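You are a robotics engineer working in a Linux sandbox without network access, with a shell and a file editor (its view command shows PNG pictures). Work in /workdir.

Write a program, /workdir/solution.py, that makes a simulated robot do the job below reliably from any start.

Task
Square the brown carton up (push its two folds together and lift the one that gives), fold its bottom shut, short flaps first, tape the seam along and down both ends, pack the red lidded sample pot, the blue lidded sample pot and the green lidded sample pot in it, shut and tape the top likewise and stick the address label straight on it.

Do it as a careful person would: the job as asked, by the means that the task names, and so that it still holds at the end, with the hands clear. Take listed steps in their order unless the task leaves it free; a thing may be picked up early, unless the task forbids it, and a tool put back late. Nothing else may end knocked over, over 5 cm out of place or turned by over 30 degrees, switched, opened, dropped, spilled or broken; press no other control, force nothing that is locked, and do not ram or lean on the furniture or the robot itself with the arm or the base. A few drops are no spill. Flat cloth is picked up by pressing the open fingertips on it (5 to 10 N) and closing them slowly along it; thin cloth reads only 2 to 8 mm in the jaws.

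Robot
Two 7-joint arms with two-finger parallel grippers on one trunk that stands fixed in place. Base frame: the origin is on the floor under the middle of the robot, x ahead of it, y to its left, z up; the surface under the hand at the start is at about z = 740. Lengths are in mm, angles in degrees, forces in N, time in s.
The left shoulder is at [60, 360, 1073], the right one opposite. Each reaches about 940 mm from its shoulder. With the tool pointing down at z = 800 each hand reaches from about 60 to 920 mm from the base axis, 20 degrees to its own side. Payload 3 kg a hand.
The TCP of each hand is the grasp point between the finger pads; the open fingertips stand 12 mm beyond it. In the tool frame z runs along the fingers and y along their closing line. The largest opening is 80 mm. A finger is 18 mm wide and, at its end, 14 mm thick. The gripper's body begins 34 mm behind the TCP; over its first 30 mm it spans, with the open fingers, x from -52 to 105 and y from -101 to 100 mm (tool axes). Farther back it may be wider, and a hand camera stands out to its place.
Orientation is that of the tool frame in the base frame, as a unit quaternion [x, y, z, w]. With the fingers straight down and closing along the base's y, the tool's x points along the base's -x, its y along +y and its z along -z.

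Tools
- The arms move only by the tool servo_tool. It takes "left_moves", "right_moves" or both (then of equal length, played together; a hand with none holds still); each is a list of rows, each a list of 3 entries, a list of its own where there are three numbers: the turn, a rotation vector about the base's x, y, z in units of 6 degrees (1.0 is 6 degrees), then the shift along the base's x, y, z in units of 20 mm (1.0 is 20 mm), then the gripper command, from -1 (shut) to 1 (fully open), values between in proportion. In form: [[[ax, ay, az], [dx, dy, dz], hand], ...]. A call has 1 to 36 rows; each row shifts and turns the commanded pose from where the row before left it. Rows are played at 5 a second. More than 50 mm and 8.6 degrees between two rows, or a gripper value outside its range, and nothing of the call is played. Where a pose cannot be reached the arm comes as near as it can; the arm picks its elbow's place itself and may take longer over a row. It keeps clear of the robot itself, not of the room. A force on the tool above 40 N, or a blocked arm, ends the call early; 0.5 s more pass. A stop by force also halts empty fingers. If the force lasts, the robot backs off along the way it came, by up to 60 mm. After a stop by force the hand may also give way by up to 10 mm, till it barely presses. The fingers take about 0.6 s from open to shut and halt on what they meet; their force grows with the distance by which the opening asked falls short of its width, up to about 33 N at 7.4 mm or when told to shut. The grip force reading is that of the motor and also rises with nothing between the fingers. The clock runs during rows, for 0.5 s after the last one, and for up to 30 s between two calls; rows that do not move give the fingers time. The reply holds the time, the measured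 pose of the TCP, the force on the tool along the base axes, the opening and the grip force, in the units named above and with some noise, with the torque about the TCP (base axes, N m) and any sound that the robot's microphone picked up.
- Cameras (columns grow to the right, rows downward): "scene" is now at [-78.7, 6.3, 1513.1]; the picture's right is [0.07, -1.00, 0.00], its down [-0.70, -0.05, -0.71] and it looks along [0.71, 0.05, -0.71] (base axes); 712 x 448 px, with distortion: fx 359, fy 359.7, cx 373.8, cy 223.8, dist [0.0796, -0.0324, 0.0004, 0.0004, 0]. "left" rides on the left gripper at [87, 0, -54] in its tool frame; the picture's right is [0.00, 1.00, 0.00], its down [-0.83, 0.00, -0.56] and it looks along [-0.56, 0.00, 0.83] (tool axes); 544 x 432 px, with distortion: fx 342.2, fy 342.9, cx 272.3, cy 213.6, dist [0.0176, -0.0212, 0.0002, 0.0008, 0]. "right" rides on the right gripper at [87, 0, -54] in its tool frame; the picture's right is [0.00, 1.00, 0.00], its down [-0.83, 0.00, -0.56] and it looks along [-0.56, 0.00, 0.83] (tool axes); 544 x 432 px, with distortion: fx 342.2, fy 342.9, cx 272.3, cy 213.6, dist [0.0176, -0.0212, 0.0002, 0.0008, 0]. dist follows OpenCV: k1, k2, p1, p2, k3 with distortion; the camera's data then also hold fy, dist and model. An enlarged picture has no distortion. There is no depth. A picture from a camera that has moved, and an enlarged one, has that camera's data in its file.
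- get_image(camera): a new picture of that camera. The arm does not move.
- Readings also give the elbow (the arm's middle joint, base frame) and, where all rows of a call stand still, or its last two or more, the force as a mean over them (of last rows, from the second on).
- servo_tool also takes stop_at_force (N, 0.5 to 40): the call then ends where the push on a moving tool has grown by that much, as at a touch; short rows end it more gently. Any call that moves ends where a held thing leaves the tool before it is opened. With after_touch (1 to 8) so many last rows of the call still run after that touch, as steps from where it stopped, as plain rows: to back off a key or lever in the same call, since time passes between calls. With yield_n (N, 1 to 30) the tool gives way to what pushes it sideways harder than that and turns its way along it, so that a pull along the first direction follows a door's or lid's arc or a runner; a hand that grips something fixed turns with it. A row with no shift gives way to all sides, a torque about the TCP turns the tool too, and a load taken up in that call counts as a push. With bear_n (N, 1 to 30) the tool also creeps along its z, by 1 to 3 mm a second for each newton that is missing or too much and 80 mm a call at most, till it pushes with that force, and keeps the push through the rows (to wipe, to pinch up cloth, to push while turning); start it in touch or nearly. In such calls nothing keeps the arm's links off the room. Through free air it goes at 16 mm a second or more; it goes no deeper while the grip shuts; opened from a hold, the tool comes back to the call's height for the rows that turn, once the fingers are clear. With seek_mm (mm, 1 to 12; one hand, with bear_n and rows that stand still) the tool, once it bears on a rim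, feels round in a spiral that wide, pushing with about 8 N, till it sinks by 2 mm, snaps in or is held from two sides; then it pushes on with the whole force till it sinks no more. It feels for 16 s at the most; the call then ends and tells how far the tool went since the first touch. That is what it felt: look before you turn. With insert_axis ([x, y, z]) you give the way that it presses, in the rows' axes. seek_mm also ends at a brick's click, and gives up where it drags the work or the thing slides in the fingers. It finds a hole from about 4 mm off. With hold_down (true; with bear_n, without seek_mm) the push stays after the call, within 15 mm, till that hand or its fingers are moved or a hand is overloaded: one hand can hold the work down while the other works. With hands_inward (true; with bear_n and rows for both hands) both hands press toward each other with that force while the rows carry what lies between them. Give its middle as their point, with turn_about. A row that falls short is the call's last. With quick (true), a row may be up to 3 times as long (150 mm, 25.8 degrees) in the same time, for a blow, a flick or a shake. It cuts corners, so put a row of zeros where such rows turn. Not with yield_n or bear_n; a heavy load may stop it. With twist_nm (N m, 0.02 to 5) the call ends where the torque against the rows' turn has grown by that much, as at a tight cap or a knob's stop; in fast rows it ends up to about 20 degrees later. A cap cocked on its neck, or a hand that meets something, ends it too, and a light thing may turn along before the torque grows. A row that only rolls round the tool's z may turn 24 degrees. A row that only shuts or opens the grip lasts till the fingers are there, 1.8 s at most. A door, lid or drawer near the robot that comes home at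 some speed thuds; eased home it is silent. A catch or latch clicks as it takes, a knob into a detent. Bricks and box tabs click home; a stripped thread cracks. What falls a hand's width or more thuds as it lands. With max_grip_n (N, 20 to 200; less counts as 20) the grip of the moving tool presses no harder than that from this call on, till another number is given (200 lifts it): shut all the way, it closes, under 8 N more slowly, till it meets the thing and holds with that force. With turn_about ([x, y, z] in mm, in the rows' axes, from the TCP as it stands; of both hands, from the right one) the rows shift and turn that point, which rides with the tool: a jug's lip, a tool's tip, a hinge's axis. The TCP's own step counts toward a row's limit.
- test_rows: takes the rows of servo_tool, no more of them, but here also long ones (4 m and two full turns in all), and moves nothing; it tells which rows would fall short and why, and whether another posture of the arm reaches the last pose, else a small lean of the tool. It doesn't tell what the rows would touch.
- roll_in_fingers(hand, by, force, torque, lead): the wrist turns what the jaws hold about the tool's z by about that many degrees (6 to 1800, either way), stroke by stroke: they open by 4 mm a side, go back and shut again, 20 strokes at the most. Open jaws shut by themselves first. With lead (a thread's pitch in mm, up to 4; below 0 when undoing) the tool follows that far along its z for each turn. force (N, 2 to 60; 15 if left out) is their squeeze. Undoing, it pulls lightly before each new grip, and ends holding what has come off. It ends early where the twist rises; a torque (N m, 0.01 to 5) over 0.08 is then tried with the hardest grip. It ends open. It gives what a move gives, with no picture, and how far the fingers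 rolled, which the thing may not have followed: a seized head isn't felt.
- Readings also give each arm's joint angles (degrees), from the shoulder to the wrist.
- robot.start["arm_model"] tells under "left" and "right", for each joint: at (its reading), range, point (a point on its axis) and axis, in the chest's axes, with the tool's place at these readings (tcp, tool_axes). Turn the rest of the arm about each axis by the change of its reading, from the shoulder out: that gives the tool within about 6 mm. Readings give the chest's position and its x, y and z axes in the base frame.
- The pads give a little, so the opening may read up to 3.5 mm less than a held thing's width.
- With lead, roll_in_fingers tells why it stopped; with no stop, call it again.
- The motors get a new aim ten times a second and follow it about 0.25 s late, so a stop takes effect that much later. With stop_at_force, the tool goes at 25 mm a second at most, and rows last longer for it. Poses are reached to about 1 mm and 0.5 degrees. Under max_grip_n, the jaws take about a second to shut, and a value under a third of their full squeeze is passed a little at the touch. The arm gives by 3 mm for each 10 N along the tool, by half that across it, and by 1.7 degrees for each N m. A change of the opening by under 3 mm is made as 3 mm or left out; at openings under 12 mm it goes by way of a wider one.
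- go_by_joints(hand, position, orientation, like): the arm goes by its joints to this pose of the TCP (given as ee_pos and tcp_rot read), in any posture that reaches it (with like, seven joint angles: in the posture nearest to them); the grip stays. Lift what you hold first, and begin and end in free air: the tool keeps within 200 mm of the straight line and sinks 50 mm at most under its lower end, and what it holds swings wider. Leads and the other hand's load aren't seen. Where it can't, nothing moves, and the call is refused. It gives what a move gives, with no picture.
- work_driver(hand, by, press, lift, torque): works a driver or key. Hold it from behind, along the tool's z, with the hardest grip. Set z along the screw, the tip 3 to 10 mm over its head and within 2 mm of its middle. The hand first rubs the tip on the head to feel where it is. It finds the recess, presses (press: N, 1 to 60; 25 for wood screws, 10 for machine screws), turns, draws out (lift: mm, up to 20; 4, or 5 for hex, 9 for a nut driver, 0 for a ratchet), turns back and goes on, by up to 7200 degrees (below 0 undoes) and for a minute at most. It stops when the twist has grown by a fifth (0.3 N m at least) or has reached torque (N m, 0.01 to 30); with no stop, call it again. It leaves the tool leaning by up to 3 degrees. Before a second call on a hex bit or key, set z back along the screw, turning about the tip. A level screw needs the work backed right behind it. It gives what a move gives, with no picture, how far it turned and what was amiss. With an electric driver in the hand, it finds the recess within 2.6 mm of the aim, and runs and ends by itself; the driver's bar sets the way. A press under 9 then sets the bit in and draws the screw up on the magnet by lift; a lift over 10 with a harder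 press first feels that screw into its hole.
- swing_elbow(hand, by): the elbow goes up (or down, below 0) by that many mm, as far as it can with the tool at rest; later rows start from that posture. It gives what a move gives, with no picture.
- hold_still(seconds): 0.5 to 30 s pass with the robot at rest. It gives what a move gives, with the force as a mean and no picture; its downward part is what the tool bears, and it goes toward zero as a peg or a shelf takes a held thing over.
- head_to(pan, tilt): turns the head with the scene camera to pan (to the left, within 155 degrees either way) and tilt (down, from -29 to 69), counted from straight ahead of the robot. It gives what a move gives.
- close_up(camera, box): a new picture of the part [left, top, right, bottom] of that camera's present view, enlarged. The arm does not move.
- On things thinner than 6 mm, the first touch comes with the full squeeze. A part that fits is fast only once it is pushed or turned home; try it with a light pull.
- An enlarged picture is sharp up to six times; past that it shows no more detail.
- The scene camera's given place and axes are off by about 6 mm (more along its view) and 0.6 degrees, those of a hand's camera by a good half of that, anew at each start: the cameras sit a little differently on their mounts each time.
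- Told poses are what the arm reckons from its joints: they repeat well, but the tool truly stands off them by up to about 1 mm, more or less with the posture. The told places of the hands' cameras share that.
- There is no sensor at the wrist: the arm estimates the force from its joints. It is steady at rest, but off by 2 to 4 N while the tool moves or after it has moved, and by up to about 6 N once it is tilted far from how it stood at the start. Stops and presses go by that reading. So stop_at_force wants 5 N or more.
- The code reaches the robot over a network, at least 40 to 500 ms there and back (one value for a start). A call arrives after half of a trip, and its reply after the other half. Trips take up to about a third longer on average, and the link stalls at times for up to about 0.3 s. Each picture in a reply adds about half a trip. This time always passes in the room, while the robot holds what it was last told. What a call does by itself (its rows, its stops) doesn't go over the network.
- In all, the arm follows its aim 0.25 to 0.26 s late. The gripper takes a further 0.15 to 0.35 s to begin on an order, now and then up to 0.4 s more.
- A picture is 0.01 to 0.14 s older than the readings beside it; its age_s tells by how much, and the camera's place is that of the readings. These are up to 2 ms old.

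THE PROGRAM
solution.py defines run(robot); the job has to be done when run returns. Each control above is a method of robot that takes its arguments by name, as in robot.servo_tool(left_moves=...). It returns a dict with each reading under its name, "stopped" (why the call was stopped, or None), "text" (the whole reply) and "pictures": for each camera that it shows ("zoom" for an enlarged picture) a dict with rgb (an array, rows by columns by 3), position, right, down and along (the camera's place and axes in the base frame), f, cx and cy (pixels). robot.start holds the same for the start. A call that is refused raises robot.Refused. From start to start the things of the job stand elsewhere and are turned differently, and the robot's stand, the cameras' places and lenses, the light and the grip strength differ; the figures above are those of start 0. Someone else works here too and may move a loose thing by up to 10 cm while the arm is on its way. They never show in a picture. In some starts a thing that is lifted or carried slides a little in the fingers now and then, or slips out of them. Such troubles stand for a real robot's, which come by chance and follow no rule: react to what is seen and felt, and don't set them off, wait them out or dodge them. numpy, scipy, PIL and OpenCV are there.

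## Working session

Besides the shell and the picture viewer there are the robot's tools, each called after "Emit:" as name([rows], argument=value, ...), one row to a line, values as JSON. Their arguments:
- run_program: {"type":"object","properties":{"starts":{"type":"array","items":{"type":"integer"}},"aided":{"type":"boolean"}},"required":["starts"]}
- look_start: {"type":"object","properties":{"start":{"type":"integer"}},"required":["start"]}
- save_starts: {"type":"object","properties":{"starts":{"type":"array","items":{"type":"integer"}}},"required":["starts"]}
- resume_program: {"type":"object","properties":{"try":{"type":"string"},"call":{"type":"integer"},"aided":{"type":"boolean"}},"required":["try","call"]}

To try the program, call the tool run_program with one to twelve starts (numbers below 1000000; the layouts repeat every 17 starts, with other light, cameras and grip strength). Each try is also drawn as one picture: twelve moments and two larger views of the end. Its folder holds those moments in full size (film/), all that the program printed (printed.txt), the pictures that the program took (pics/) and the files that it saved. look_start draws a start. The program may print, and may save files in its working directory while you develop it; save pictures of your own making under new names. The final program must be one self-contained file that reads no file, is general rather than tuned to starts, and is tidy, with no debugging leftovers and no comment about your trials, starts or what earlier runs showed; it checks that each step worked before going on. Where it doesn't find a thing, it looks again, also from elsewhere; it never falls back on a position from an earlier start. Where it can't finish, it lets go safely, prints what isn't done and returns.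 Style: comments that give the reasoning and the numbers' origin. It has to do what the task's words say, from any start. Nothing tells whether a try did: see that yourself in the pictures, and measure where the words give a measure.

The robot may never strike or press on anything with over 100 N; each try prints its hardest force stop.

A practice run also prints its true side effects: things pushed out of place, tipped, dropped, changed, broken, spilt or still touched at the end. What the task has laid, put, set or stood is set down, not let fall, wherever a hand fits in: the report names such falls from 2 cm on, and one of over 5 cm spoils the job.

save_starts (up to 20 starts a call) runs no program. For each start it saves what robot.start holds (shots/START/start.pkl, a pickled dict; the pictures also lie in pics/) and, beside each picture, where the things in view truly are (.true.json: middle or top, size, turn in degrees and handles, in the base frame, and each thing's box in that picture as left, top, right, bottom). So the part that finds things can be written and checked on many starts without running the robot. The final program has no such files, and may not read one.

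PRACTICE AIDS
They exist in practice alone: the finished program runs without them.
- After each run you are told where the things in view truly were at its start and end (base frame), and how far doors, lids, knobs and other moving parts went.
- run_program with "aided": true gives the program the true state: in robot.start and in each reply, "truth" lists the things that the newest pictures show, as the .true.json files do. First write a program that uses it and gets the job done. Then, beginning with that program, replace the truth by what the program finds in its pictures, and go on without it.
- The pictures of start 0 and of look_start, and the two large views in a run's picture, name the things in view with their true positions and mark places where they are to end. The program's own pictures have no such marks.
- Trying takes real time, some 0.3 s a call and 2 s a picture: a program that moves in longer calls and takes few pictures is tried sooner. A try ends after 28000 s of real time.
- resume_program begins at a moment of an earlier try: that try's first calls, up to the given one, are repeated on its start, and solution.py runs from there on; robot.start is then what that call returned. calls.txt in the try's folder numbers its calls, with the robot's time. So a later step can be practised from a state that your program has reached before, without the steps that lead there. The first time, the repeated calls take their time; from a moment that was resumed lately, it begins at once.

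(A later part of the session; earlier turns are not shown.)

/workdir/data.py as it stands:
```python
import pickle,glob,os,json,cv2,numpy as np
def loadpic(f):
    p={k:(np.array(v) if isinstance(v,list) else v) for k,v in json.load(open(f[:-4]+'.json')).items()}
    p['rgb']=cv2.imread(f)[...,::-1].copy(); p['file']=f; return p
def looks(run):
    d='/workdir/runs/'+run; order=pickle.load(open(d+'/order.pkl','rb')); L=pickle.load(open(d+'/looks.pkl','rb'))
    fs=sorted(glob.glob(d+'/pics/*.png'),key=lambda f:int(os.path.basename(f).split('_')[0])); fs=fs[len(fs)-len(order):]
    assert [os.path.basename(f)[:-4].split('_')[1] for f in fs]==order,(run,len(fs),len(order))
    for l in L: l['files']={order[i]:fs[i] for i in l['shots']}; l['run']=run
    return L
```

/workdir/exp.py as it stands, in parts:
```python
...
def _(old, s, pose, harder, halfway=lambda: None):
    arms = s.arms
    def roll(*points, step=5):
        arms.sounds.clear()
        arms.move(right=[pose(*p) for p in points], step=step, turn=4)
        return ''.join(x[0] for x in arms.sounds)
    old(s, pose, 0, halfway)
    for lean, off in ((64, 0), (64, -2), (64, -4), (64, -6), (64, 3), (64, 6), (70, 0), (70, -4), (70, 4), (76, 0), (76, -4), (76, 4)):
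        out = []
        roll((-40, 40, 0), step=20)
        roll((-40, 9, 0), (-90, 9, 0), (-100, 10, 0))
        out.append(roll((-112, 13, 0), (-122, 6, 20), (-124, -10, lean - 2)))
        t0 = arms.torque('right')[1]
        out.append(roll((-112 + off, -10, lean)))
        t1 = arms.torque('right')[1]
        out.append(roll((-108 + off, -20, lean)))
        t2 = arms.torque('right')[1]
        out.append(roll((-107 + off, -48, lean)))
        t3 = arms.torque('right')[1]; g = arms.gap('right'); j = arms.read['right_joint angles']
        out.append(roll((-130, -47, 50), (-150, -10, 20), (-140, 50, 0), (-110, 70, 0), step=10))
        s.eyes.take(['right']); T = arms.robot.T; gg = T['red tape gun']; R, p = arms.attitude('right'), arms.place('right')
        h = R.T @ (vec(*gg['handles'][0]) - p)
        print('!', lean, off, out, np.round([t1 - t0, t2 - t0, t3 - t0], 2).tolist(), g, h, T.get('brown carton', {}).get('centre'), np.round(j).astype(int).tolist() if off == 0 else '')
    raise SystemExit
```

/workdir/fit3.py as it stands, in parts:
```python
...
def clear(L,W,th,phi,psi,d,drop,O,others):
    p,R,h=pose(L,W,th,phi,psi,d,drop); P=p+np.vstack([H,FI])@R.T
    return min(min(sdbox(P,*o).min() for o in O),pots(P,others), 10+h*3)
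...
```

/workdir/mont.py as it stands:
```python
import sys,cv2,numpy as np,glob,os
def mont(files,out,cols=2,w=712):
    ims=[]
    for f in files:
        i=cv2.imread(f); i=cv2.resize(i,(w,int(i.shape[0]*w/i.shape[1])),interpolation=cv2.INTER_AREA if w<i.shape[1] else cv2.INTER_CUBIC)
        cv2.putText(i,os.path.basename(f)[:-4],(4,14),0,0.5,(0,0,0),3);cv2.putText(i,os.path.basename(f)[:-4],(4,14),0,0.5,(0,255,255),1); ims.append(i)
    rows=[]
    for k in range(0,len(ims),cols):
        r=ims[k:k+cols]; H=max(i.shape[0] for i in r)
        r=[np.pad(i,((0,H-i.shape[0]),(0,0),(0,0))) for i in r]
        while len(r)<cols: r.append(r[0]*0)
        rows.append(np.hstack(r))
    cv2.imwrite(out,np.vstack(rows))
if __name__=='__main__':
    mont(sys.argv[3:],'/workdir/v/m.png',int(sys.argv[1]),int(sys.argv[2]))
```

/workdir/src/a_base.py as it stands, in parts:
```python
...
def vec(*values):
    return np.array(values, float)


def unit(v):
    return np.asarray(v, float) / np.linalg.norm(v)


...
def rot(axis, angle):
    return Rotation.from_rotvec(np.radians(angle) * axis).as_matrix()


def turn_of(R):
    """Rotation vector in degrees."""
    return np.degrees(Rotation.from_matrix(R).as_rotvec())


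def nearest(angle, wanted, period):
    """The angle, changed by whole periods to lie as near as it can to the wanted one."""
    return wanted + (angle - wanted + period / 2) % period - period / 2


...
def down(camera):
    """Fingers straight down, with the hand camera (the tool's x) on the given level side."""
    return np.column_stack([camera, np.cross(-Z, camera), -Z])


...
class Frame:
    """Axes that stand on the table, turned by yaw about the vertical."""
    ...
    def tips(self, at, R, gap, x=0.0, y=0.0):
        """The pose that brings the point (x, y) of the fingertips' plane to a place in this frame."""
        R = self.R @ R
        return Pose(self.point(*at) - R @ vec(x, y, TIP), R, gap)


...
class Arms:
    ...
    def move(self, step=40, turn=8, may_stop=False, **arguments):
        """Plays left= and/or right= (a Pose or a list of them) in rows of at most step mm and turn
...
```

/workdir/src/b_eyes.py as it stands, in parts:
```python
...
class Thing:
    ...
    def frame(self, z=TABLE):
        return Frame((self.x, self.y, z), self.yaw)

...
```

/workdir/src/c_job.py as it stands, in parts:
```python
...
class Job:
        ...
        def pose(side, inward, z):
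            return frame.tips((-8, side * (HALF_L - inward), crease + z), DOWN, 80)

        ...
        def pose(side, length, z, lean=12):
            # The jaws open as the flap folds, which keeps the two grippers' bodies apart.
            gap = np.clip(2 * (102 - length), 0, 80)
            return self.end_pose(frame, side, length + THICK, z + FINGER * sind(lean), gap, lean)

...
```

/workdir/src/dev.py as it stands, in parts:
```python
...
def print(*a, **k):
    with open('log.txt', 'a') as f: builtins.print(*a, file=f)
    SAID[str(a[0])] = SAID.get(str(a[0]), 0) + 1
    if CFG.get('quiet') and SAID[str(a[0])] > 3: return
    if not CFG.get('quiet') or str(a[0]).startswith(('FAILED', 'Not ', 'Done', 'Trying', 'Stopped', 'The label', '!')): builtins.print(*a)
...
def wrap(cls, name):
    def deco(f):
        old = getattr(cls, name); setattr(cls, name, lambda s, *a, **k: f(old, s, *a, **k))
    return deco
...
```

```bash
cd /workdir && python3 - <<'P'
from data import *
import cv2
L=looks('085_start3')
f=[l for l in L if l['kind']=='tape' and 'zoom' in l['files']][0]['files']['zoom']
im=cv2.imread(f); cv2.imwrite('v/m.png',np.uint8(255*(im/255.)**0.7)); print(im.shape)
P
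sed -i "s/for lean, off in .*/for lean, off in ((76, 0), (76, 4), (76, -4), (70, 0), (70, 4), (70, -4), (67, 0), (67, 4)):/; s/    old(s, pose, 0, halfway)/    roll((30, 40, -10), step=20); halfway()/; s/print('!', lean/print('! %d' % lean + ' %d' % off, lean/" exp.py; ./mk quiet exp=1 tries=1 stop=11 from 83:3 10
```

```text
(449, 712, 3)
resume 083_start3 call 253
```

View /workdir/v/m.png

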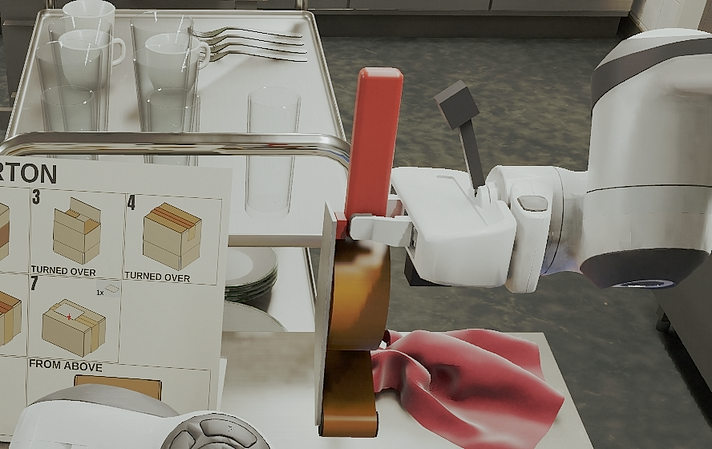

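Emit:
resume_program(try="083_start3", call=253, aided=true)

```text
start 3: the program ran to its end; ended at 841 s after 120 calls; force stops 0; side effects: wc gun is still touched; wc carton back top is still touched; picture: runs/086_start3/film.png
truly, at the start (base frame, mm): brown carton middle [703.0, 80.0, 742.0], turned -97.0 degrees; red lidded sample pot middle [573.0, -248.0, 769.0], turned -90.0 degrees; brown carton inside top [654.0, 86.0, 813.0], turned -97.0 degrees; blue lidded sample pot middle [653.0, -249.0, 769.0], turned -90.0 degrees; green lidded sample pot middle [733.0, -249.0, 769.0], turned -90.0 degrees; address label middle [633.0, 302.0, 823.0], turned -87.0 degrees; label feeder middle [666.0, 304.0, 785.0], turned -87.0 degrees; label board middle [650.0, 303.0, 744.0], turned -87.0 degrees; brown carton left bottom flap middle [620.0, 121.0, 748.0], turned to 0.0 degrees (shut 90.0, open 0.0); brown carton front bottom flap middle [612.0, 92.0, 742.0], turned to 0.0 degrees (shut 90.0, open 0.0); brown carton right bottom flap middle [594.0, -78.0, 744.0], turned to -0.0 degrees (shut 90.0, open 0.0); brown carton left wall middle [707.0, 110.0, 748.0], turned to 2.0 degrees (shut 90.0, open 0.0); brown carton back bottom flap middle [594.0, -47.0, 751.0], turned to 0.0 degrees (shut 90.0, open 0.0); red tape gun middle [691.0, -373.0, 777.0], turned 0.0 degrees; brown carton right wall middle [681.0, -89.0, 744.0], turned to 2.0 degrees (shut 90.0, open 0.0); sample board middle [698.0, -334.0, 744.0], turned -90.0 degrees
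truly, at the end (base frame, mm): brown carton middle [611.0, -98.0, 797.0], turned -179.0 degrees; address label middle [633.0, 302.0, 823.0], turned -87.0 degrees; brown carton back top flap middle [604.0, 10.0, 853.0], turned to 90.3 degrees (shut 90.0, open 0.0); red tape gun middle [546.0, -40.0, 1060.0], turned -165.0 degrees; brown carton back wall middle [603.0, 46.0, 797.0], turned to 92.8 degrees (shut 90.0, open 0.0); brown carton right top flap middle [541.0, -25.0, 849.0], turned to 90.0 degrees (shut 90.0, open 0.0); brown carton left top flap middle [673.0, -27.0, 849.0], turned to 90.0 degrees (shut 90.0, open 0.0); brown carton front top flap middle [611.0, -62.0, 853.0], turned to 90.2 degrees (shut 90.0, open 0.0); brown carton right wall middle [505.0, -27.0, 797.0], turned to 87.2 degrees (shut 90.0, open 0.0); brown carton left wall middle [709.0, -25.0, 797.0], turned to 87.2 degrees (shut 90.0, open 0.0); label feeder middle [666.0, 304.0, 785.0], turned -87.0 degrees; label board middle [650.0, 303.0, 744.0], turned -87.0 degrees; carton leaflet middle [970.0, 157.0, 873.0], turned -96.0 degrees; sample board middle [698.0, -334.0, 745.0], turned -90.0 degrees
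truly, parts that move: brown carton left bottom flap turns from 90 (shut) to 0 (open) degrees: 0 at the start, 0 to 89.8 on the way, 89.7 at the end; brown carton front bottom flap turns from 90 (shut) to 0 (open) degrees: 0 at the start, 0 to 90.1 on the way, 90 at the end; brown carton right bottom flap turns from 90 (shut) to 0 (open) degrees: -0 at the start, -0 to 89.8 on the way, 89.7 at the end; brown carton left wall turns from 90 (shut) to 0 (open) degrees: 2 at the start, 2 to 87.3 on the way, 87.2 at the end; brown carton back bottom flap turns from 90 (shut) to 0 (open) degrees: 0 at the start, 0 to 90 on the way, 90 at the end; brown carton right wall turns from 90 (shut) to 0 (open) degrees: 2 at the start, 2 to 87.3 on the way, 87.2 at the end; brown carton back top flap turns from 90 (shut) to 0 (open) degrees: -62.6 at the start, -62.6 to 90.4 on the way, 90.3 at the end; brown carton front top flap turns from 90 (shut) to 0 (open) degrees: -62.9 at the start, -62.9 to 90.3 on the way, 90.2 at the end
! 76 0 76 0 ['r', 'r', '', 'r', 's'] [0.22, 0.57, 0.54] 22.1 [57.9 -0.4 -0.5] [609.0, -98.0, 797.0] [-5, 22, 29, 156, 113, 78, -75]
! 76 4 76 4 ['', 'r', '', 'rsr', 's'] [0.5, 0.65, 0.58] 22.4 [58.7 -0.2 -0.5] [610.0, -98.0, 797.0] 
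! 76 -4 76 -4 ['', '', '', '', ''] [0.0, -0.01, 0.03] 21.8 [58.  -0.  -1.2] [610.0, -98.0, 797.0] 
! 70 0 70 0 ['', 'r', '', 'r', 'srs'] [0.07, 0.49, 0.56] 22.1 [58.  -0.1 -1.2] [610.0, -98.0, 797.0] [-10, 19, 33, 157, 112, 77, -66]
! 70 4 70 4 ['', 'r', '', 'rsr', 's'] [0.6, 0.7, 0.73] 22.8 [58.4  0.3 -0.6] [611.0, -98.0, 797.0] 
! 70 -4 70 -4 ['', '', '', 'r', 's'] [0.04, 0.28, 0.48] 21.8 [58.1 -0.5 -1.5] [611.0, -98.0, 797.0] 
! 67 0 67 0 ['', 'r', '', 'rsr', 's'] [0.28, 0.57, 0.56] 22.4 [58.7 -0.5 -0.6] [611.0, -98.0, 797.0] [-17, 19, 38, 157, 110, 76, -62]
! 67 4 67 4 ['', 'r', '', 'r', 's'] [0.7, 0.69, 0.8] 23.1 [58.4  0.  -0.6] [611.0, -98.0, 797.0]
```

```bash
cd /workdir && python3 - <<'P'
from data import *
import cv2
L=looks('083_start3')
f=[l for l in L if l['kind']=='survey'][0]['files']
g=[l for l in L if l['kind']=='approach'][0]['files']['right']
a=cv2.imread(f['right']); b=cv2.imread(g)
cv2.imwrite('v/m.png',np.uint8(255*(np.hstack([a,b])/255.)**0.7))
P
```

```text
(no output)
```

View /workdir/v/m.png

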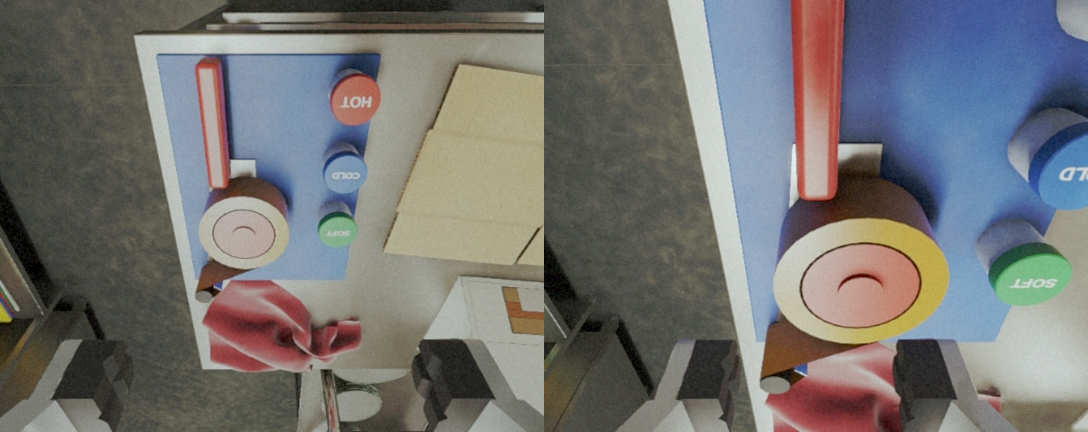

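```bash
cd /workdir && cat > exp.py <<'P'
@wrap(Job, 'lay_strip')
def _(old, s, pose, harder, halfway=lambda: None):
    arms = s.arms
    def roll(*points, step=5):
        arms.sounds.clear()
        arms.move(right=[pose(*p) for p in points], step=step, turn=4)
        return ''.join(x[0] for x in arms.sounds)
    roll((30, 40, -10), step=20); halfway()
    for lean, off in ((64, 0), (64, 4), (70, 0), (70, 4)):
        out = []
        roll((-40, 40, 0), step=20)
        roll((-40, 9, 0), (-90, 9, 0), (-100, 10, 0))
        out.append(roll((-112, 13, 0), (-122, 6, 20), (-124, -10, lean - 2), (-112 + off, -10, lean), (-108 + off, -20, lean)))
        for z in range(-30, -62, -3):
            r = roll((-107 + off, z, lean))
            if r: out.append('%d%s' % (z, r))
        out.append(roll((-130, z, lean), (-130, -47, 50), (-150, -10, 20), (-140, 50, 0), (-110, 70, 0), step=10))
        print('! %d %d' % (lean, off), out)
    raise SystemExit
P
./mk quiet exp=1 tries=1 stop=11 from 83:3 10
```

```text
resume 083_start3 call 253
```

Emit:
resume_program(try="083_start3", call=253, aided=false)

```text
start 3: the program ran to its end; ended at 756 s after 112 calls; force stops 0; side effects: wc gun is still touched; wc carton back top is still touched; picture: runs/087_start3/film.png
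truly, at the start (base frame, mm): brown carton middle [703.0, 80.0, 742.0], turned -97.0 degrees; red lidded sample pot middle [573.0, -248.0, 769.0], turned -90.0 degrees; brown carton inside top [654.0, 86.0, 813.0], turned -97.0 degrees; blue lidded sample pot middle [653.0, -249.0, 769.0], turned -90.0 degrees; green lidded sample pot middle [733.0, -249.0, 769.0], turned -90.0 degrees; address label middle [633.0, 302.0, 823.0], turned -87.0 degrees; label feeder middle [666.0, 304.0, 785.0], turned -87.0 degrees; label board middle [650.0, 303.0, 744.0], turned -87.0 degrees; brown carton left bottom flap middle [620.0, 121.0, 748.0], turned to 0.0 degrees (shut 90.0, open 0.0); brown carton front bottom flap middle [612.0, 92.0, 742.0], turned to 0.0 degrees (shut 90.0, open 0.0); brown carton right bottom flap middle [594.0, -78.0, 744.0], turned to -0.0 degrees (shut 90.0, open 0.0); brown carton left wall middle [707.0, 110.0, 748.0], turned to 2.0 degrees (shut 90.0, open 0.0); brown carton back bottom flap middle [594.0, -47.0, 751.0], turned to 0.0 degrees (shut 90.0, open 0.0); red tape gun middle [691.0, -373.0, 777.0], turned 0.0 degrees; brown carton right wall middle [681.0, -89.0, 744.0], turned to 2.0 degrees (shut 90.0, open 0.0); sample board middle [698.0, -334.0, 744.0], turned -90.0 degrees
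truly, at the end (base frame, mm): brown carton middle [608.0, -99.0, 797.0], turned 180.0 degrees; address label middle [633.0, 302.0, 823.0], turned -87.0 degrees; brown carton back top flap middle [602.0, 9.0, 853.0], turned to 90.3 degrees (shut 90.0, open 0.0); red tape gun middle [539.0, -37.0, 1063.0], turned -94.0 degrees; brown carton back wall middle [603.0, 45.0, 797.0], turned to 92.8 degrees (shut 90.0, open 0.0); brown carton right top flap middle [539.0, -25.0, 849.0], turned to 90.0 degrees (shut 90.0, open 0.0); brown carton left top flap middle [671.0, -29.0, 849.0], turned to 90.0 degrees (shut 90.0, open 0.0); brown carton front top flap middle [608.0, -63.0, 853.0], turned to 89.6 degrees (shut 90.0, open 0.0); brown carton left wall middle [707.0, -27.0, 797.0], turned to 87.2 degrees (shut 90.0, open 0.0); brown carton right wall middle [503.0, -26.0, 797.0], turned to 87.2 degrees (shut 90.0, open 0.0); label feeder middle [666.0, 304.0, 785.0], turned -87.0 degrees; label board middle [650.0, 303.0, 744.0], turned -87.0 degrees; carton leaflet middle [970.0, 157.0, 873.0], turned -96.0 degrees; sample board middle [698.0, -334.0, 745.0], turned -90.0 degrees
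truly, parts that move: brown carton left bottom flap turns from 90 (shut) to 0 (open) degrees: 0 at the start, 0 to 89.8 on the way, 89.7 at the end; brown carton front bottom flap turns from 90 (shut) to 0 (open) degrees: 0 at the start, 0 to 90.1 on the way, 90 at the end; brown carton right bottom flap turns from 90 (shut) to 0 (open) degrees: -0 at the start, -0 to 89.8 on the way, 89.7 at the end; brown carton left wall turns from 90 (shut) to 0 (open) degrees: 2 at the start, 2 to 87.3 on the way, 87.2 at the end; brown carton back bottom flap turns from 90 (shut) to 0 (open) degrees: 0 at the start, 0 to 90 on the way, 90 at the end; brown carton right wall turns from 90 (shut) to 0 (open) degrees: 2 at the start, 2 to 87.3 on the way, 87.2 at the end; brown carton back top flap turns from 90 (shut) to 0 (open) degrees: -62.6 at the start, -62.6 to 90.4 on the way, 90.3 at the end; brown carton front top flap turns from 90 (shut) to 0 (open) degrees: -62.9 at the start, -62.9 to 90.3 on the way, 89.6 at the end
! 64 0 ['r', '-33r', '-54sr', 's']
! 64 4 ['r', '-33r', '-51sr', 's']
! 70 0 ['r', '-33r', '-51sr', 's']
! 70 4 ['r', '-30r', '-48sr', 's']
```

```bash
cd /workdir && cat data.py | head -40; grep -n "class View" -A28 src/b_eyes.py; ls start0/pics; ls runs/083_start14/pics | head -12
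```

```text
import pickle,glob,os,json,cv2,numpy as np
def loadpic(f):
    p={k:(np.array(v) if isinstance(v,list) else v) for k,v in json.load(open(f[:-4]+'.json')).items()}
    p['rgb']=cv2.imread(f)[...,::-1].copy(); p['file']=f; return p
def looks(run):
    d='/workdir/runs/'+run; order=pickle.load(open(d+'/order.pkl','rb')); L=pickle.load(open(d+'/looks.pkl','rb'))
    fs=sorted(glob.glob(d+'/pics/*.png'),key=lambda f:int(os.path.basename(f).split('_')[0])); fs=fs[len(fs)-len(order):]
    assert [os.path.basename(f)[:-4].split('_')[1] for f in fs]==order,(run,len(fs),len(order))
    for l in L: l['files']={order[i]:fs[i] for i in l['shots']}; l['run']=run
    return L
256:class View:
257-    """A picture without lens distortion, its edges and colours, the camera that took it and the solids
258-    that stood in its way."""
259-
260-    BINS = 8
261-
262-    def __init__(self, camera, picture, mount, blocks):
263-        self.camera, self.mount, self.blocks = camera, mount, blocks
264-        self.eye = np.array(picture['position'], float)
265-        self.axes = np.array([picture[name] for name in ('right', 'down', 'along')], float)
266-        self.focal = vec(picture['f'], picture.get('fy') or picture['f'])
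267-        self.centre = vec(picture['cx'], picture['cy'])
268-        rgb = np.ascontiguousarray(picture['rgb'], np.uint8)
269-        if picture.get('dist') is not None:
270-            lens = np.array([[self.focal[0], 0, self.centre[0]], [0, self.focal[1], self.centre[1]], [0, 0, 1]])
271-            rgb = cv2.undistort(rgb, lens, np.array(picture['dist'], float))
272-        self.size = vec(*rgb.shape[1::-1])
273-        if camera in SIDE:      # a hand's own fingertips show from 0.28 focal lengths below the centre
274-            self.size[1] = self.centre[1] + 0.28 * self.focal[1]
275-        self.lab = cv2.GaussianBlur(cv2.cvtColor(rgb.astype(np.float32) / 255, cv2.COLOR_RGB2Lab), (0, 0), 0.8)
276-        dx, dy = (cv2.Sobel(self.lab, cv2.CV_32F, *order, scale=1 / 8) for order in ((1, 0), (0, 1)))
277-        # Products of the colour gradients: they give the contrast across any direction.
278-        self.slopes = cv2.GaussianBlur(np.dstack([(dx * dx).sum(2), (dx * dy).sum(2), (dy * dy).sum(2)]), (0, 0), 0.6)
279-        # Most of a picture is plain, so a low quantile of the contrast measures its grain.
280-        self.grain = max(np.sqrt(np.percentile(self.slopes[..., 0] + self.slopes[..., 2], 25)), 0.3)
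281-        self._distances, self._maps = None, {}
282-
283-    def local(self, points):
284-        """Points in the camera's axes, corrected for how it sits on its mount."""
000_left.json
000_left.png
000_right.json
000_right.png
000_scene.json
000_scene.png
000_left.json
000_left.png
000_right.json
000_right.png
000_scene.json
000_scene.png
003_left.json
003_left.png
004_right.json
004_right.png
005_scene.json
005_scene.png
```

```bash
cd /workdir && python3 - <<'P'
from data import *
L=looks('083_start14')
ims=[]
# rectify the near wall in the zoomed looks
for l in L:
    if 'zoom' in l['files'] and l['n'] in (148,168,314):
        p=loadpic(l['files']['zoom']); T=l['T']
        c=l['carton']; 
        w=[t for k,t in T.items() if k in('left wall','right wall')]
        w=min(w,key=lambda t:t['centre'][0]); m=np.array(w['centre']); print(l['n'],m)
        u,v=np.meshgrid(np.arange(90,-90,-.5),np.arange(70,-70,-.5))
        P=m+np.stack([-1.75+0*u,u,v],-1)-p['position']
        x,y,z=(P@p[k] for k in('right','down','along'))
        im=cv2.remap(p['rgb'][...,::-1].copy(),np.float32(p['f']*x/z+p['cx']),np.float32(p['f']*y/z+p['cy']),1)
        im=np.uint8(255*(im/255.)**.55)
        for zz in range(-50,60,10): cv2.line(im,(0,140-2*zz),(30 if zz else 80,140-2*zz),(255,0,0),1)
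        ims.append(im)
top=np.hstack(ims)
best=[l for l in L if l['kind']=='survey'][0]
z=cv2.imread(best['files']['zoom']); print(z.shape)
L2=looks('085_start3')
cv2.imwrite('v/m.png',top)
P
ls v | grep -i leaf
```

```text
148 [506. -34. 866.]
168 [504. -33. 797.]
314 [506. -35. 797.]
(449, 712, 3)
```

View /workdir/v/m.png

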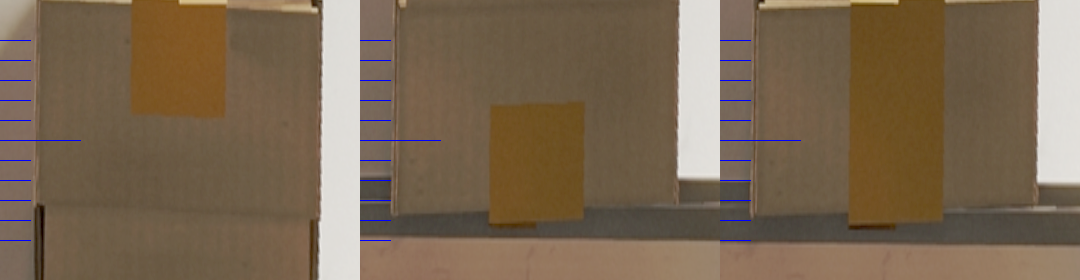

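```bash
cd /workdir && python3 - <<'P'
from data import *
import glob
# find pictures that show the leaflet best: hand-camera or zoom pictures with a big leaflet box
best=[]
for r in ['083_start14','083_start3','083_start16','083_start6','083_start15']:
    for l in looks(r):
        t=l['T'].get('carton leaflet')
        if t and l['kind']=='survey' and 'zoom' in l['files']: best.append((r,l['n'],l['files']['zoom']))
print(best[:4])
ims=[cv2.imread(b[2]) for b in best if b[1]<8][:2]
print([i.shape for i in ims])
cv2.imwrite('v/m.png',np.hstack([cv2.resize(i[:260],None,fx=1.3,fy=1.3) for i in ims]))
P
ls runs/00[1-4]*/pics | head -30
```

```text
[('083_start16', 16, '/workdir/runs/083_start16/pics/018_zoom.png')]
[]
runs/002_start0/pics:
000_left.json
000_left.png
000_right.json
000_right.png
000_scene.json
000_scene.png
002_scene.json
002_scene.png
003_zoom.json
003_zoom.png
004_zoom.json
004_zoom.png
005_zoom.json
005_zoom.png
006_zoom.json
006_zoom.png
008_left.json
008_left.png
010_zoom.json
010_zoom.png

runs/003_start0/pics:
000_left.json
000_left.png
000_right.json
000_right.png
000_scene.json
000_scene.png
002_zoom.jsonTraceback (most recent call last):
  File "<stdin>", line 12, in <module>
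    return _nx.concatenate(arrs, 1, dtype=dtype, casting=casting)
           ~~~~~~~~~~~~~~~^^^^^^^^^^^^^^^^^^^^^^^^^^^^^^^^^^^^^^^
ValueError: need at least one array to concatenate
```

View /workdir/v/m.png

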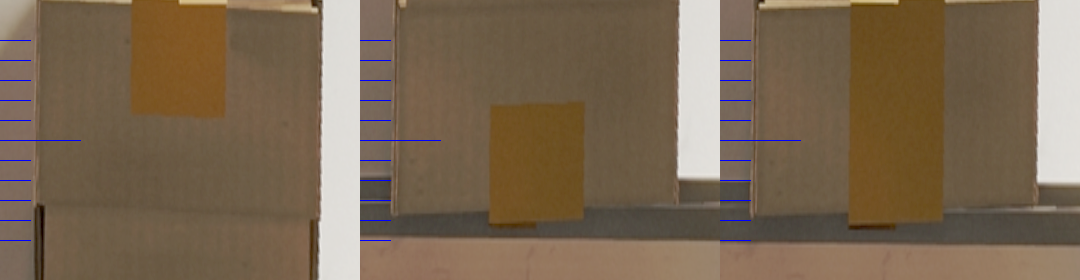

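```bash
cd /workdir && python3 - <<'P'
from mont import mont
mont(['runs/002_start0/pics/00%d_zoom.png'%i for i in (3,4,5,6)],'v/m.png',2,640)
P
```

```text
(no output)
```

View /workdir/v/m.png

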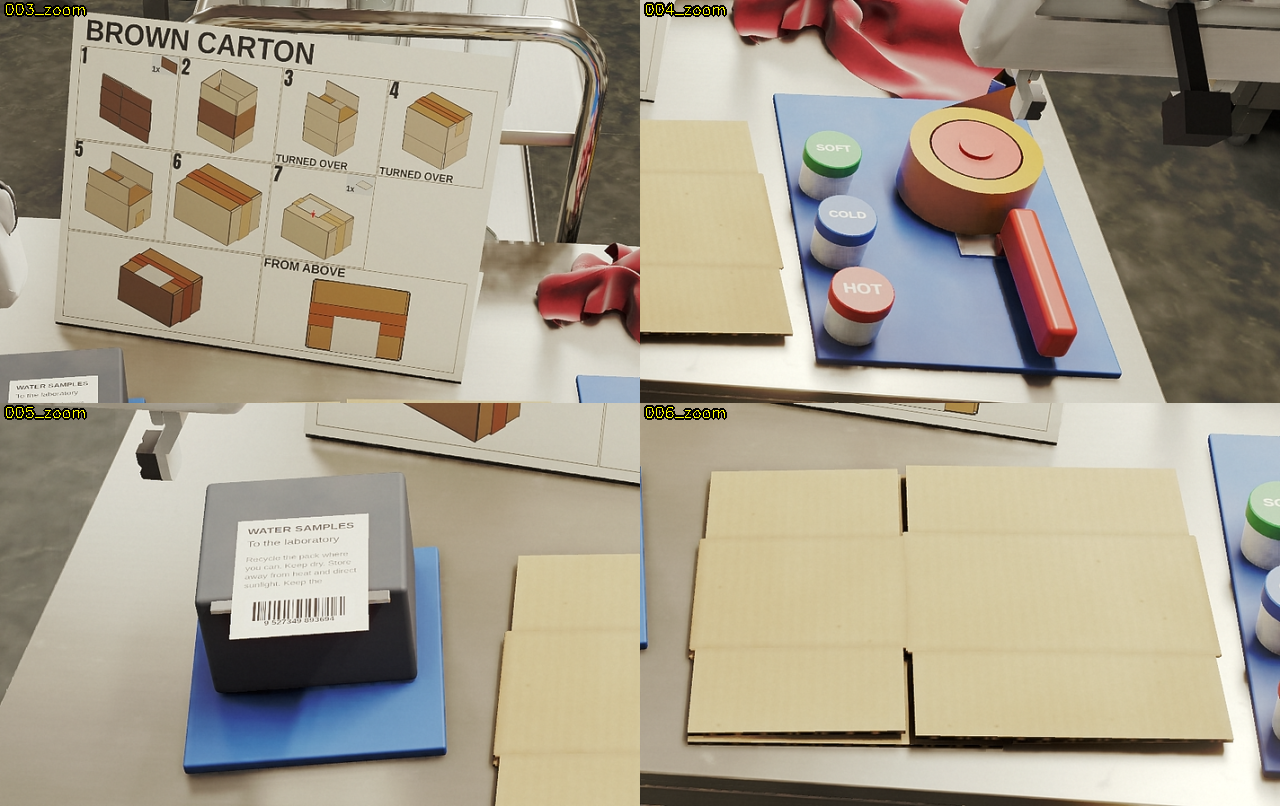

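```bash
cd /workdir && ls *.py; python3 - <<'P'
import pickle,glob,json
f=sorted(glob.glob('shots/*/start.pkl'))[0]; s=pickle.load(open(f,'rb')); print(f); print(json.dumps(s['arm_model']['left']))
P
for s in 6 15 14 16; do echo == $s; awk '$1==11 && $0 !~ /^ / {p=1} p' runs/083_start$s/log.txt | grep "near limit\|SHORT\|joints\|find approach" | sed 's/  */ /g' | cut -c1-150 | head -9; done
```

```text
card.py
data.py
dry.py
edge.py
ex.py
exp.py
fit.py
fit2.py
fit3.py
fit4.py
kin.py
lay.py
lib.py
mont.py
room.py
room2.py
s2.py
scan.py
solution.py
t1.py
t10.py
t2.py
t3.py
t4.py
t5.py
t6.py
t7.py
t8.py
t9.py
tails.py
tik.py
vis.py
shots/0/start.pkl
{"at": [17.29, 3.49, 5.14, 121.86, -0.38, 54.67, 22.63], "range": [[-164.0, 164.0], [-99.0, 99.0], [-164.0, 164.0], [6.0, 174.0], [-164.0, 164.0], [-33.0, 179.0], [-209.0, 119.0]], "point": [[60.0, 360.0, 0.0], [60.0, 360.0, 0.0], [78.4, 354.3, 315.4], [154.5, 322.8, 310.4], [487.9, 184.4, 155.6], [487.9, 184.4, 155.6], [569.1, 150.5, 48.6]], "axis": [[0.0, 0.0, -1.0], [0.2972, 0.9548, 0.0], [-0.0582, 0.0181, -0.9981], [0.3813, 0.9244, -0.0055], [-0.7529, 0.314, 0.5784], [0.3849, 0.923, 0.0], [0.0001, 0.0, 1.0]], "slides": [false, false, false, false, false, false, false], "tcp": [569.1, 150.5, -51.4], "tool_axes": [[-1.0, 0.0001, 0.0001], [0.0001, 1.0, 0.0], [-0.0001, 0.0, -1.0]]}
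== 6
 find approach label feeder [723.3 316.8 -38. ] err [ 0.3 0.8 -0. ] q 0.77 best 1.11
 find approach label feeder [723.2 317.2 -38. ] err [0.2 1.2 0. ] q 0.71 best 0.98
 near limit ('approach', 871) left [-77.5, 72.6, 74.6, 133.7, 39.5, -16.4, -209.9]
 near limit ('stick_label', 1497) left [-69.1, 74.1, 70.9, 127.9, 30.4, -17.3, -200.6]
 near limit ('stick_label', 1498) left [-69.2, 74.4, 71.1, 127.9, 30.2, -17.4, -200.5]
 near limit ('stick_label', 1503) left [59.2, 27.9, -9.3, 105.0, 116.4, -32.6, -167.9]
 near limit ('stick_label', 1506) left [64.3, 32.4, -13.9, 109.4, 107.5, -28.5, -153.9]
 near limit ('stick_label', 1511) left [75.3, 24.9, -18.3, 120.5, 106.5, -31.3, -147.1]
! SHORT 343 ('park', 818) ['d as far as the arm can: row 12 (row 12: joint 6, 7 at its end (1 is at the shoulder); short by 13.0 mm and 8.0 degrees)']
== 15
 find approach label feeder [646.2 282.2 -3.7] err [ 0.2 -0.8 0.3] q 0.76 best 1.09
 find approach label feeder [646.5 282.6 -3.6] err [ 0.5 -0.4 0.4] q 0.68 best 1.00
 near limit ('approach', 871) left [-77.9, 55.9, 71.0, 148.8, -163.7, 48.5, 24.9]
! SHORT 323 ('stick_label', 1497) ['roached as far as the arm can: row 1 (row 1: joint 5 at its end (1 is at the shoulder); short by 3.0 mm and 0.0 de
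 near limit ('stick_label', 1497) left [-77.6, 57.2, 70.5, 148.0, -163.7, 48.7, 23.8]
 joints left [-102.5, 31.2, 109.0, 125.1, -31.5, 69.5, 21.7] -> [12.0, -8.4, -13.7, 126.5, -2.4, 61.8, -0.5] off [ 1. -0.1 -0.3] 4.3s 
 find approach label feeder [645.7 282.2 -3.7] err [-0.3 -0.8 0.3] q 0.76 best 1.11
 find approach label feeder [646.4 282.6 -3.6] err [ 0.4 -0.4 0.4] q 0.69 best 0.98
 near limit ('approach', 871) left [-78.1, 55.9, 71.1, 149.0, -163.8, 48.6, 24.6]
== 14
 find approach label feeder [706.8 328.5 9.8] err [ 0.8 0.5 -0.2] q 0.77 best 1.11
 find approach label feeder [706.2 328.9 9.9] err [ 0.2 0.9 -0.1] q 0.67 best 0.98
 near limit ('stick_label', 1497) left [13.1, 26.5, -7.8, 124.8, -155.7, 29.4, 80.3]
 near limit ('stick_label', 1498) left [13.1, 26.3, -7.8, 124.9, -155.8, 29.7, 80.4]
 joints left [29.1, -9.8, -30.3, 126.8, -5.6, 61.8, 2.0] -> [0.0, -8.4, -2.1, 126.9, -0.4, 61.4, -2.0] off [ 0. -0.3 0. ] 2.7s 
 joints right [-34.2, -10.1, 36.3, 126.3, 6.8, 62.1, -1.5] -> [-0.2, -8.3, 3.5, 126.7, 0.6, 61.6, 3.1] off [ 0.4 -0.2 0.3] 2.7s 
== 16
 find approach label feeder [684. 306.8 -10. ] err [ 0. 0.8 -0. ] q 0.73 best 1.10
 find approach label feeder [683.8 307.1 -10. ] err [-0.2 1.1 0. ] q 0.67 best 1.00
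 near limit ('approach', 871) left [-86.4, 76.0, 70.0, 140.3, -163.9, 38.6, -1.8]
 near limit ('stick_label', 1497) left [-80.7, 83.2, 69.4, 131.9, -162.0, 38.9, -8.0]
 near limit ('stick_label', 1498) left [-80.8, 83.3, 69.5, 131.9, -162.3, 39.0, -7.8]
 near limit ('stick_label', 1499) left [-81.0, 80.8, 71.9, 132.6, -158.3, 38.8, -8.6]
 joints left [-81.8, 76.9, 112.7, 121.0, -66.6, 101.6, 44.5] -> [40.4, -11.2, -40.8, 126.7, -8.1, 62.2, 4.1] off [-0.3 0.1 0.4] 6.1s 
 joints left [38.5, -11.0, -39.1, 126.7, -7.8, 62.1, 3.5] -> [-0.1, -8.4, -2.1, 126.8, -0.2, 61.6, -2.3] off [-0.1 0.1 0.1] 2.1s 
```

```bash
cd /workdir && cat kin.py; cat tik.py | head -30; python3 - <<'P'
import json,glob,os
for d in sorted(glob.glob('shots/*'),key=lambda d:int(d.split('/')[1])):
    T={}
    for f in glob.glob(d+'/**/*.true.json',recursive=True):
        t=json.load(open(f)); t=t['things'] if isinstance(t,dict) else t
        T.update({x['name']:x for x in t})
    l=T.get('address label')
    if l: print(d[6:],l['centre'][:2],l['yaw']+90,end=' | ')
P
```

```text
# offline Panda model (development only)
import pickle
exec(open('/workdir/lib.py').read())
_d=pickle.load(open('/workdir/shots/0/start.pkl','rb')); AM=_d['arm_model']; CH=A(0,0,1073.2)
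LIM={h:np.array(AM[h]['range']) for h in HANDS}
def _r(ax,t):
    K=np.array([[0,-ax[2],ax[1]],[ax[2],0,-ax[0]],[-ax[1],ax[0],0]]); return np.eye(3)+np.sin(t)*K+(1-np.cos(t))*K@K
def fk(h,q):
    m=AM[h]; R=np.eye(3); t=np.zeros(3); P=[];W=[]
    for i in range(7):
        p=np.array(m['point'][i]); w=unit(m['axis'][i]); P.append(R@p+t+CH); W.append(R@w)
        Ri=_r(w,np.radians(q[i]-m['at'][i])); t=t+R@(p-Ri@p); R=R@Ri
    return R@np.array(m['tcp'])+t+CH, R@np.array(m['tool_axes']).T, np.array(P), np.array(W)
HOME={'left':A(7.5,-2.8,-4.1,133.1,0,49.7,3.3),'right':A(1.2,-3,1.1,133.3,0,49.5,2.1)}
def ik(h,p,R,q,it=60):
    q=np.array(q,float); lo,hi=LIM[h].T; mid=(lo+hi)/2; half=(hi-lo)/2
    for k in range(it):
        pp,RR,P,W=fk(h,q); e=np.r_[(p-pp)/300,np.radians(rotvec(R@RR.T))]
        J=np.vstack([np.cross(W,pp-P).T/300,W.T])
        Ji=J.T@np.linalg.inv(J@J.T+1e-4*np.eye(6))
        s=(q-mid)/half; g=-np.sign(s)*np.maximum(np.abs(s)-.75,0)*1.0; g[2]+=-0.05*np.radians(q[2])
        dq=Ji@e+(np.eye(7)-Ji@J)@g*(k<it-8); m=np.abs(dq).max(); dq*=min(1,.2/max(m,1e-9))
        q=np.clip(q+np.degrees(dq),lo+1,hi-1)
        if m<2e-4 and np.abs(e).max()<1e-3: break
    pp,RR,_,_=fk(h,q)
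    return q,np.linalg.norm(p-pp),np.linalg.norm(rotvec(R@RR.T))
def track(h,poses,q=None,show=True,step=40,turn=8):
    q=HOME[h] if q is None else q; p0,R0=fk(h,q)[:2]; out=[]
    for p,R in poses:
        p=np.array(p,float); rv=rotvec(R@R0.T); n=max(1,int(np.linalg.norm(p-p0)/step)+1,int(np.linalg.norm(rv)/turn)+1); worst=0
        for i in range(1,n+1):
            q,ep,ea=ik(h,p0+(p-p0)*i/n,Rot.from_rotvec(np.radians(rv)*i/n).as_matrix()@R0,q,25); worst=max(worst,ep,ea)
        mg=np.minimum(q-LIM[h][:,0],LIM[h][:,1]-q)
        if show: print(h[0],p.round(),q.round(),'err %.1f margin %.0f(j%d)'%(worst,mg.min(),mg.argmin()+1),'elbow',fk(h,q)[2][3].round())
        out.append(q); p0,R0=p,R
    return out
exec(open('kin.py').read())
import itertools,sys
def gpose(O,yaw,y,z,psi,beta,at,flip):
    B=rot(Z,yaw); t=B@Y; Rg=rot(Y,-beta)@DOWN@rot(Z,180*flip); roller=A(234.8-at,-33.1,2)
    w=np.cross(Z,t); G=rot(w,psi)@np.column_stack([-Z,-t,w]); return (O+B@A(0,y,z)-G@roller,G@Rg)
rng=np.random.default_rng(0); lo,hi=LIM['right'].T
seeds=[A(-59,53,102,131,33,19,87),A(-40,40,70,110,40,40,87),A(0,30,20,100,70,60,100),A(-70,80,90,100,0,10,87)]
def run(O,yaw,beta,flip,p0):
    path=[(-110,-55,p0),(-110,5,p0),(0,10,-10),(100,10,0),(122,6,20),(124,-10,50),(109,-62,52),(150,-10,20),(140,50,0)]
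    best=None
    for s in seeds[::1]:
        q=s-A(0,0,0,0,0,0,180*flip); q,e,ea=ik('right',*gpose(O,yaw,*path[2],beta,58,flip),q,80)
        if e>1: continue
        Q=[];w=0
        for k in (1,0,1,2,3,4,5,6,7,8):
            q,e,ea=ik('right',*gpose(O,yaw,*path[k],beta,58,flip),q,40); w=max(w,e,ea); Q.append(q)
        Q=np.array(Q); m=np.minimum(Q-lo,hi-Q).min(0); sc=m.min()-10*w
        if best is None or sc>best[0]: best=(sc,w,m,Q)
        if sc>12: break
    return best
if __name__=='__main__':
  for yaw,beta,flip in ((90,0,0),(75,0,0),(105,0,0),(90,15,0),(90,0,1),(90,20,1),(75,20,1),(90,40,1)):
    out=[]
    for O in (A(605,-30,924),A(605,90,924),A(605,-30,855),A(605,90,855)):
        b=run(O,yaw,beta,flip,-22); out.append('err%.0f m%.0f(j%d)'%(b[1],b[2].min(),b[2].argmin()+1) if b else None)
    print(yaw,beta,flip,out,flush=True)
0 [678.0, 265.0] 11.0 | 1 [689.0, 310.0] 7.0 | 2 [712.0, 337.0] -11.0 | 3 [633.0, 302.0] 3.0 | 4 [690.0, 437.0] 1.0 | 5 [649.0, 270.0] 17.0 | 6 [723.0, 316.0] -38.0 | 7 [698.0, 365.0] 18.0 | 8 [691.0, 291.0] 35.0 | 9 [684.0, 302.0] 2.0 | 10 [757.0, 294.0] -7.0 | 11 [675.0, 279.0] 12.0 | 12 [728.0, 318.0] -21.0 | 13 [715.0, 286.0] 24.0 | 14 [706.0, 328.0] 10.0 | 15 [646.0, 283.0] -4.0 | 16 [684.0, 306.0] -10.0 | 
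```

```bash
cd /workdir && cat > lk.py <<'P'
import pickle,numpy as np
exec(open('src/a_base.py').read())
np.set_printoptions(precision=0,suppress=True,linewidth=200)
AM=pickle.load(open('shots/0/start.pkl','rb'))['arm_model']; CH=vec(0,0,1073.2)
def fk(h,q):
    m=AM[h]; R=np.eye(3); t=np.zeros(3); P=[];W=[]
    for i in range(7):
        p=np.array(m['point'][i]); w=unit(m['axis'][i]); P.append(R@p+t+CH); W.append(R@w)
        Ri=rot(w,q[i]-m['at'][i]); t=t+R@(p-Ri@p); R=R@Ri
    return R@np.array(m['tcp'])+t+CH, R@np.array(m['tool_axes']).T, np.array(P), np.array(W)
lo,hi=np.array(AM['left']['range']).T
def ik(h,pose,q,like=None,it=60):
    q=np.array(q,float)
    for k in range(it):
        pp,RR,P,W=fk(h,q); e=np.r_[(pose.p-pp)/300,np.radians(turn_of(pose.R@RR.T))]
        J=np.vstack([np.cross(W,pp-P).T/300,W.T]); Ji=J.T@np.linalg.inv(J@J.T+1e-5*np.eye(6))
        g=np.radians(like-q)*.5 if like is not None and k<it-8 else np.zeros(7)
        dq=Ji@e+(np.eye(7)-Ji@J)@g; m=np.abs(dq).max(); q=q+np.degrees(dq)*min(1,.2/max(m,1e-9))
        if m<1e-4: break
    pp,RR,P,_=fk(h,q)
    return q,np.linalg.norm(pose.p-pp),P[3]
def pinch(frame,x,y,z,pitch,cam=1): return frame.tips((x-37,y,z),rot(Y,pitch-90)@down(cam*Y),0)
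LAY=[(678,265,11),(689,310,7),(712,337,-11),(633,302,3),(690,437,1),(649,270,17),(723,316,-38),(698,365,18),(691,291,35),(684,302,2),(757,294,-7),(675,279,12),(728,318,-21),(715,286,24),(706,328,10),(646,283,-4),(684,306,-10)]
def family(pose):
    """all elbow angles, wrist branch j6>0"""
    out=[]; q=vec(0,10,0,130,0,50,0)
    for j1,j2,j3 in ((-85,75,75),(-70,45,65),(-45,25,40),(0,15,0),(45,25,-40),(70,45,-65),(85,75,-75),(90,95,-90)):
        best=None
        for j5 in (-130,0,130):
            like=vec(j1,j2,j3,130,j5,40,0)
            w=vec(j1,j2,j3,130,j5,40,0)
            q=w.copy()
            for k in range(6):
                l=q.copy(); l[:3]=like[:3]; q,e,el=ik('left',pose,q,l,20)
            if e<1 and q[5]>0: best=q; break
        if best is not None: best[4]=nearest(best[4],0,360); best[6]=nearest(best[6],-45,360); out.append((best,el))
    return out
if __name__=='__main__':
  for name,pose in [(l,pinch(Frame((l[0],l[1],823),l[2]),0,0,11,32)) for l in (LAY[15],LAY[6],LAY[8],LAY[4])]+[('lay',pinch(Frame((605,-25,855),0),1,30,19,45))]:
    print(name)
    for q,el in family(pose): print('   ',q,el)
P
python3 lk.py
```

```text
(646, 283, -4)
    [ -79.   78.   70.  141. -164.   51.    4.] [ 194.  655. 1113.]
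    [ -65.   49.   64.  139. -164.   43.   34.] [ 237.  568. 1252.]
    [ -40.   28.   44.  138. -168.   37.   63.] [ 250.  445. 1325.]
    [   4.   20.    4.  137. -173.   34.   85.] [ 243.  342. 1343.]
    [  48.   25.  -36.  136. -179.   33.  107.] [ 226.  249. 1332.]
    [  76.   42.  -59.  136.  174.   34. -225.] [ 188.  141. 1279.]
    [  92.   69.  -68.  138.  167.   39. -190.] [ 124.   51. 1157.]
    [ 100.   87.  -69.  140.  164.   44. -169.] [  80.   34. 1058.]
(723, 316, -38)
    [ -76.   86.   63.  114. -110.    6.  -77.] [ 209.  650. 1056.]
    [ -2.  30.  -2. 120. 117.  40. 122.] [ 289.  371. 1306.]
    [ 36.  38. -42. 123. 125.  57. 132.] [ 290.  262. 1284.]
    [  55.   56.  -63.  125.  135.   73. -216.] [ 281.  169. 1218.]
    [  66.   80.  -74.  128.  149.   87. -200.] [ 259.  103. 1103.]
    [  71.   99.  -78.  129.  163.   94. -187.] [ 235.   93. 1005.]
(691, 291, 35)
    [ -55.   83.   75.  131. -148.   98.   24.] [ 305.  575. 1091.]
    [ -46.   58.   66.  128. -131.   82.   39.] [ 314.  512. 1212.]
    [ -28.   39.   47.  126. -119.   66.   49.] [ 302.  421. 1284.]
    [   9.   28.    8.  124. -109.   47.   57.] [ 276.  314. 1314.]
    [  49.   33.  -34.  123. -101.   30.   63.] [ 247.  218. 1300.]
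    [ 71.  49. -60. 122. -90.  11.  66.] [ 215.  131. 1247.]
    [ 89.  82. -61. 122.  83.   3. -73.] [ 137.   43. 1076.]
    [ 97. 100. -69. 122.  96.  21. -73.] [ 96.  47. 988.]
(690, 437, 1)
    [ -88.   75.   68.  129. -163.   35.    1.] [ 146.  671. 1123.]
    [ -73.   49.   58.  127. -173.   29.   37.] [ 206.  595. 1247.]
    [-47.  31.  36. 127. 176.  28.  71.] [ 246.  487. 1310.]
    [ -4.  25.  -4. 128. 168.  31.  99.] [ 266.  380. 1326.]
    [ 38.  33. -43. 130. 162.  36. 124.] [ 271.  266. 1304.]
    [  60.   53.  -62.  132.  160.   44. -211.] [ 260.  157. 1233.]
    [  73.   79.  -70.  134.  161.   53. -184.] [ 225.   80. 1106.]
    [  80.   98.  -72.  136.  165.   58. -167.] [ 191.   68. 1006.]
lay
    [ -35.   80.   83.  129. -132.   84.   11.] [ 364.  472. 1115.]
    [ -29.   56.   73.  127. -120.   66.   22.] [ 340.  424. 1228.]
    [ -16.   37.   57.  125. -110.   49.   29.] [ 295.  354. 1300.]
    [  20.   23.   17.  123. -101.   30.   35.] [ 237.  270. 1333.]
    [ 60.  25. -26. 122. -94.  16.  39.] [ 190.  205. 1329.]
    [ 87.  37. -56. 123. -81.   1.  37.] [ 141.  139. 1299.]
    [ 112.   69.  -66.  122.   93.   14. -102.] [  14.   48. 1157.]
    [121.  93. -78. 124. 105.  37. -97.] [ -31.   48. 1038.]
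```

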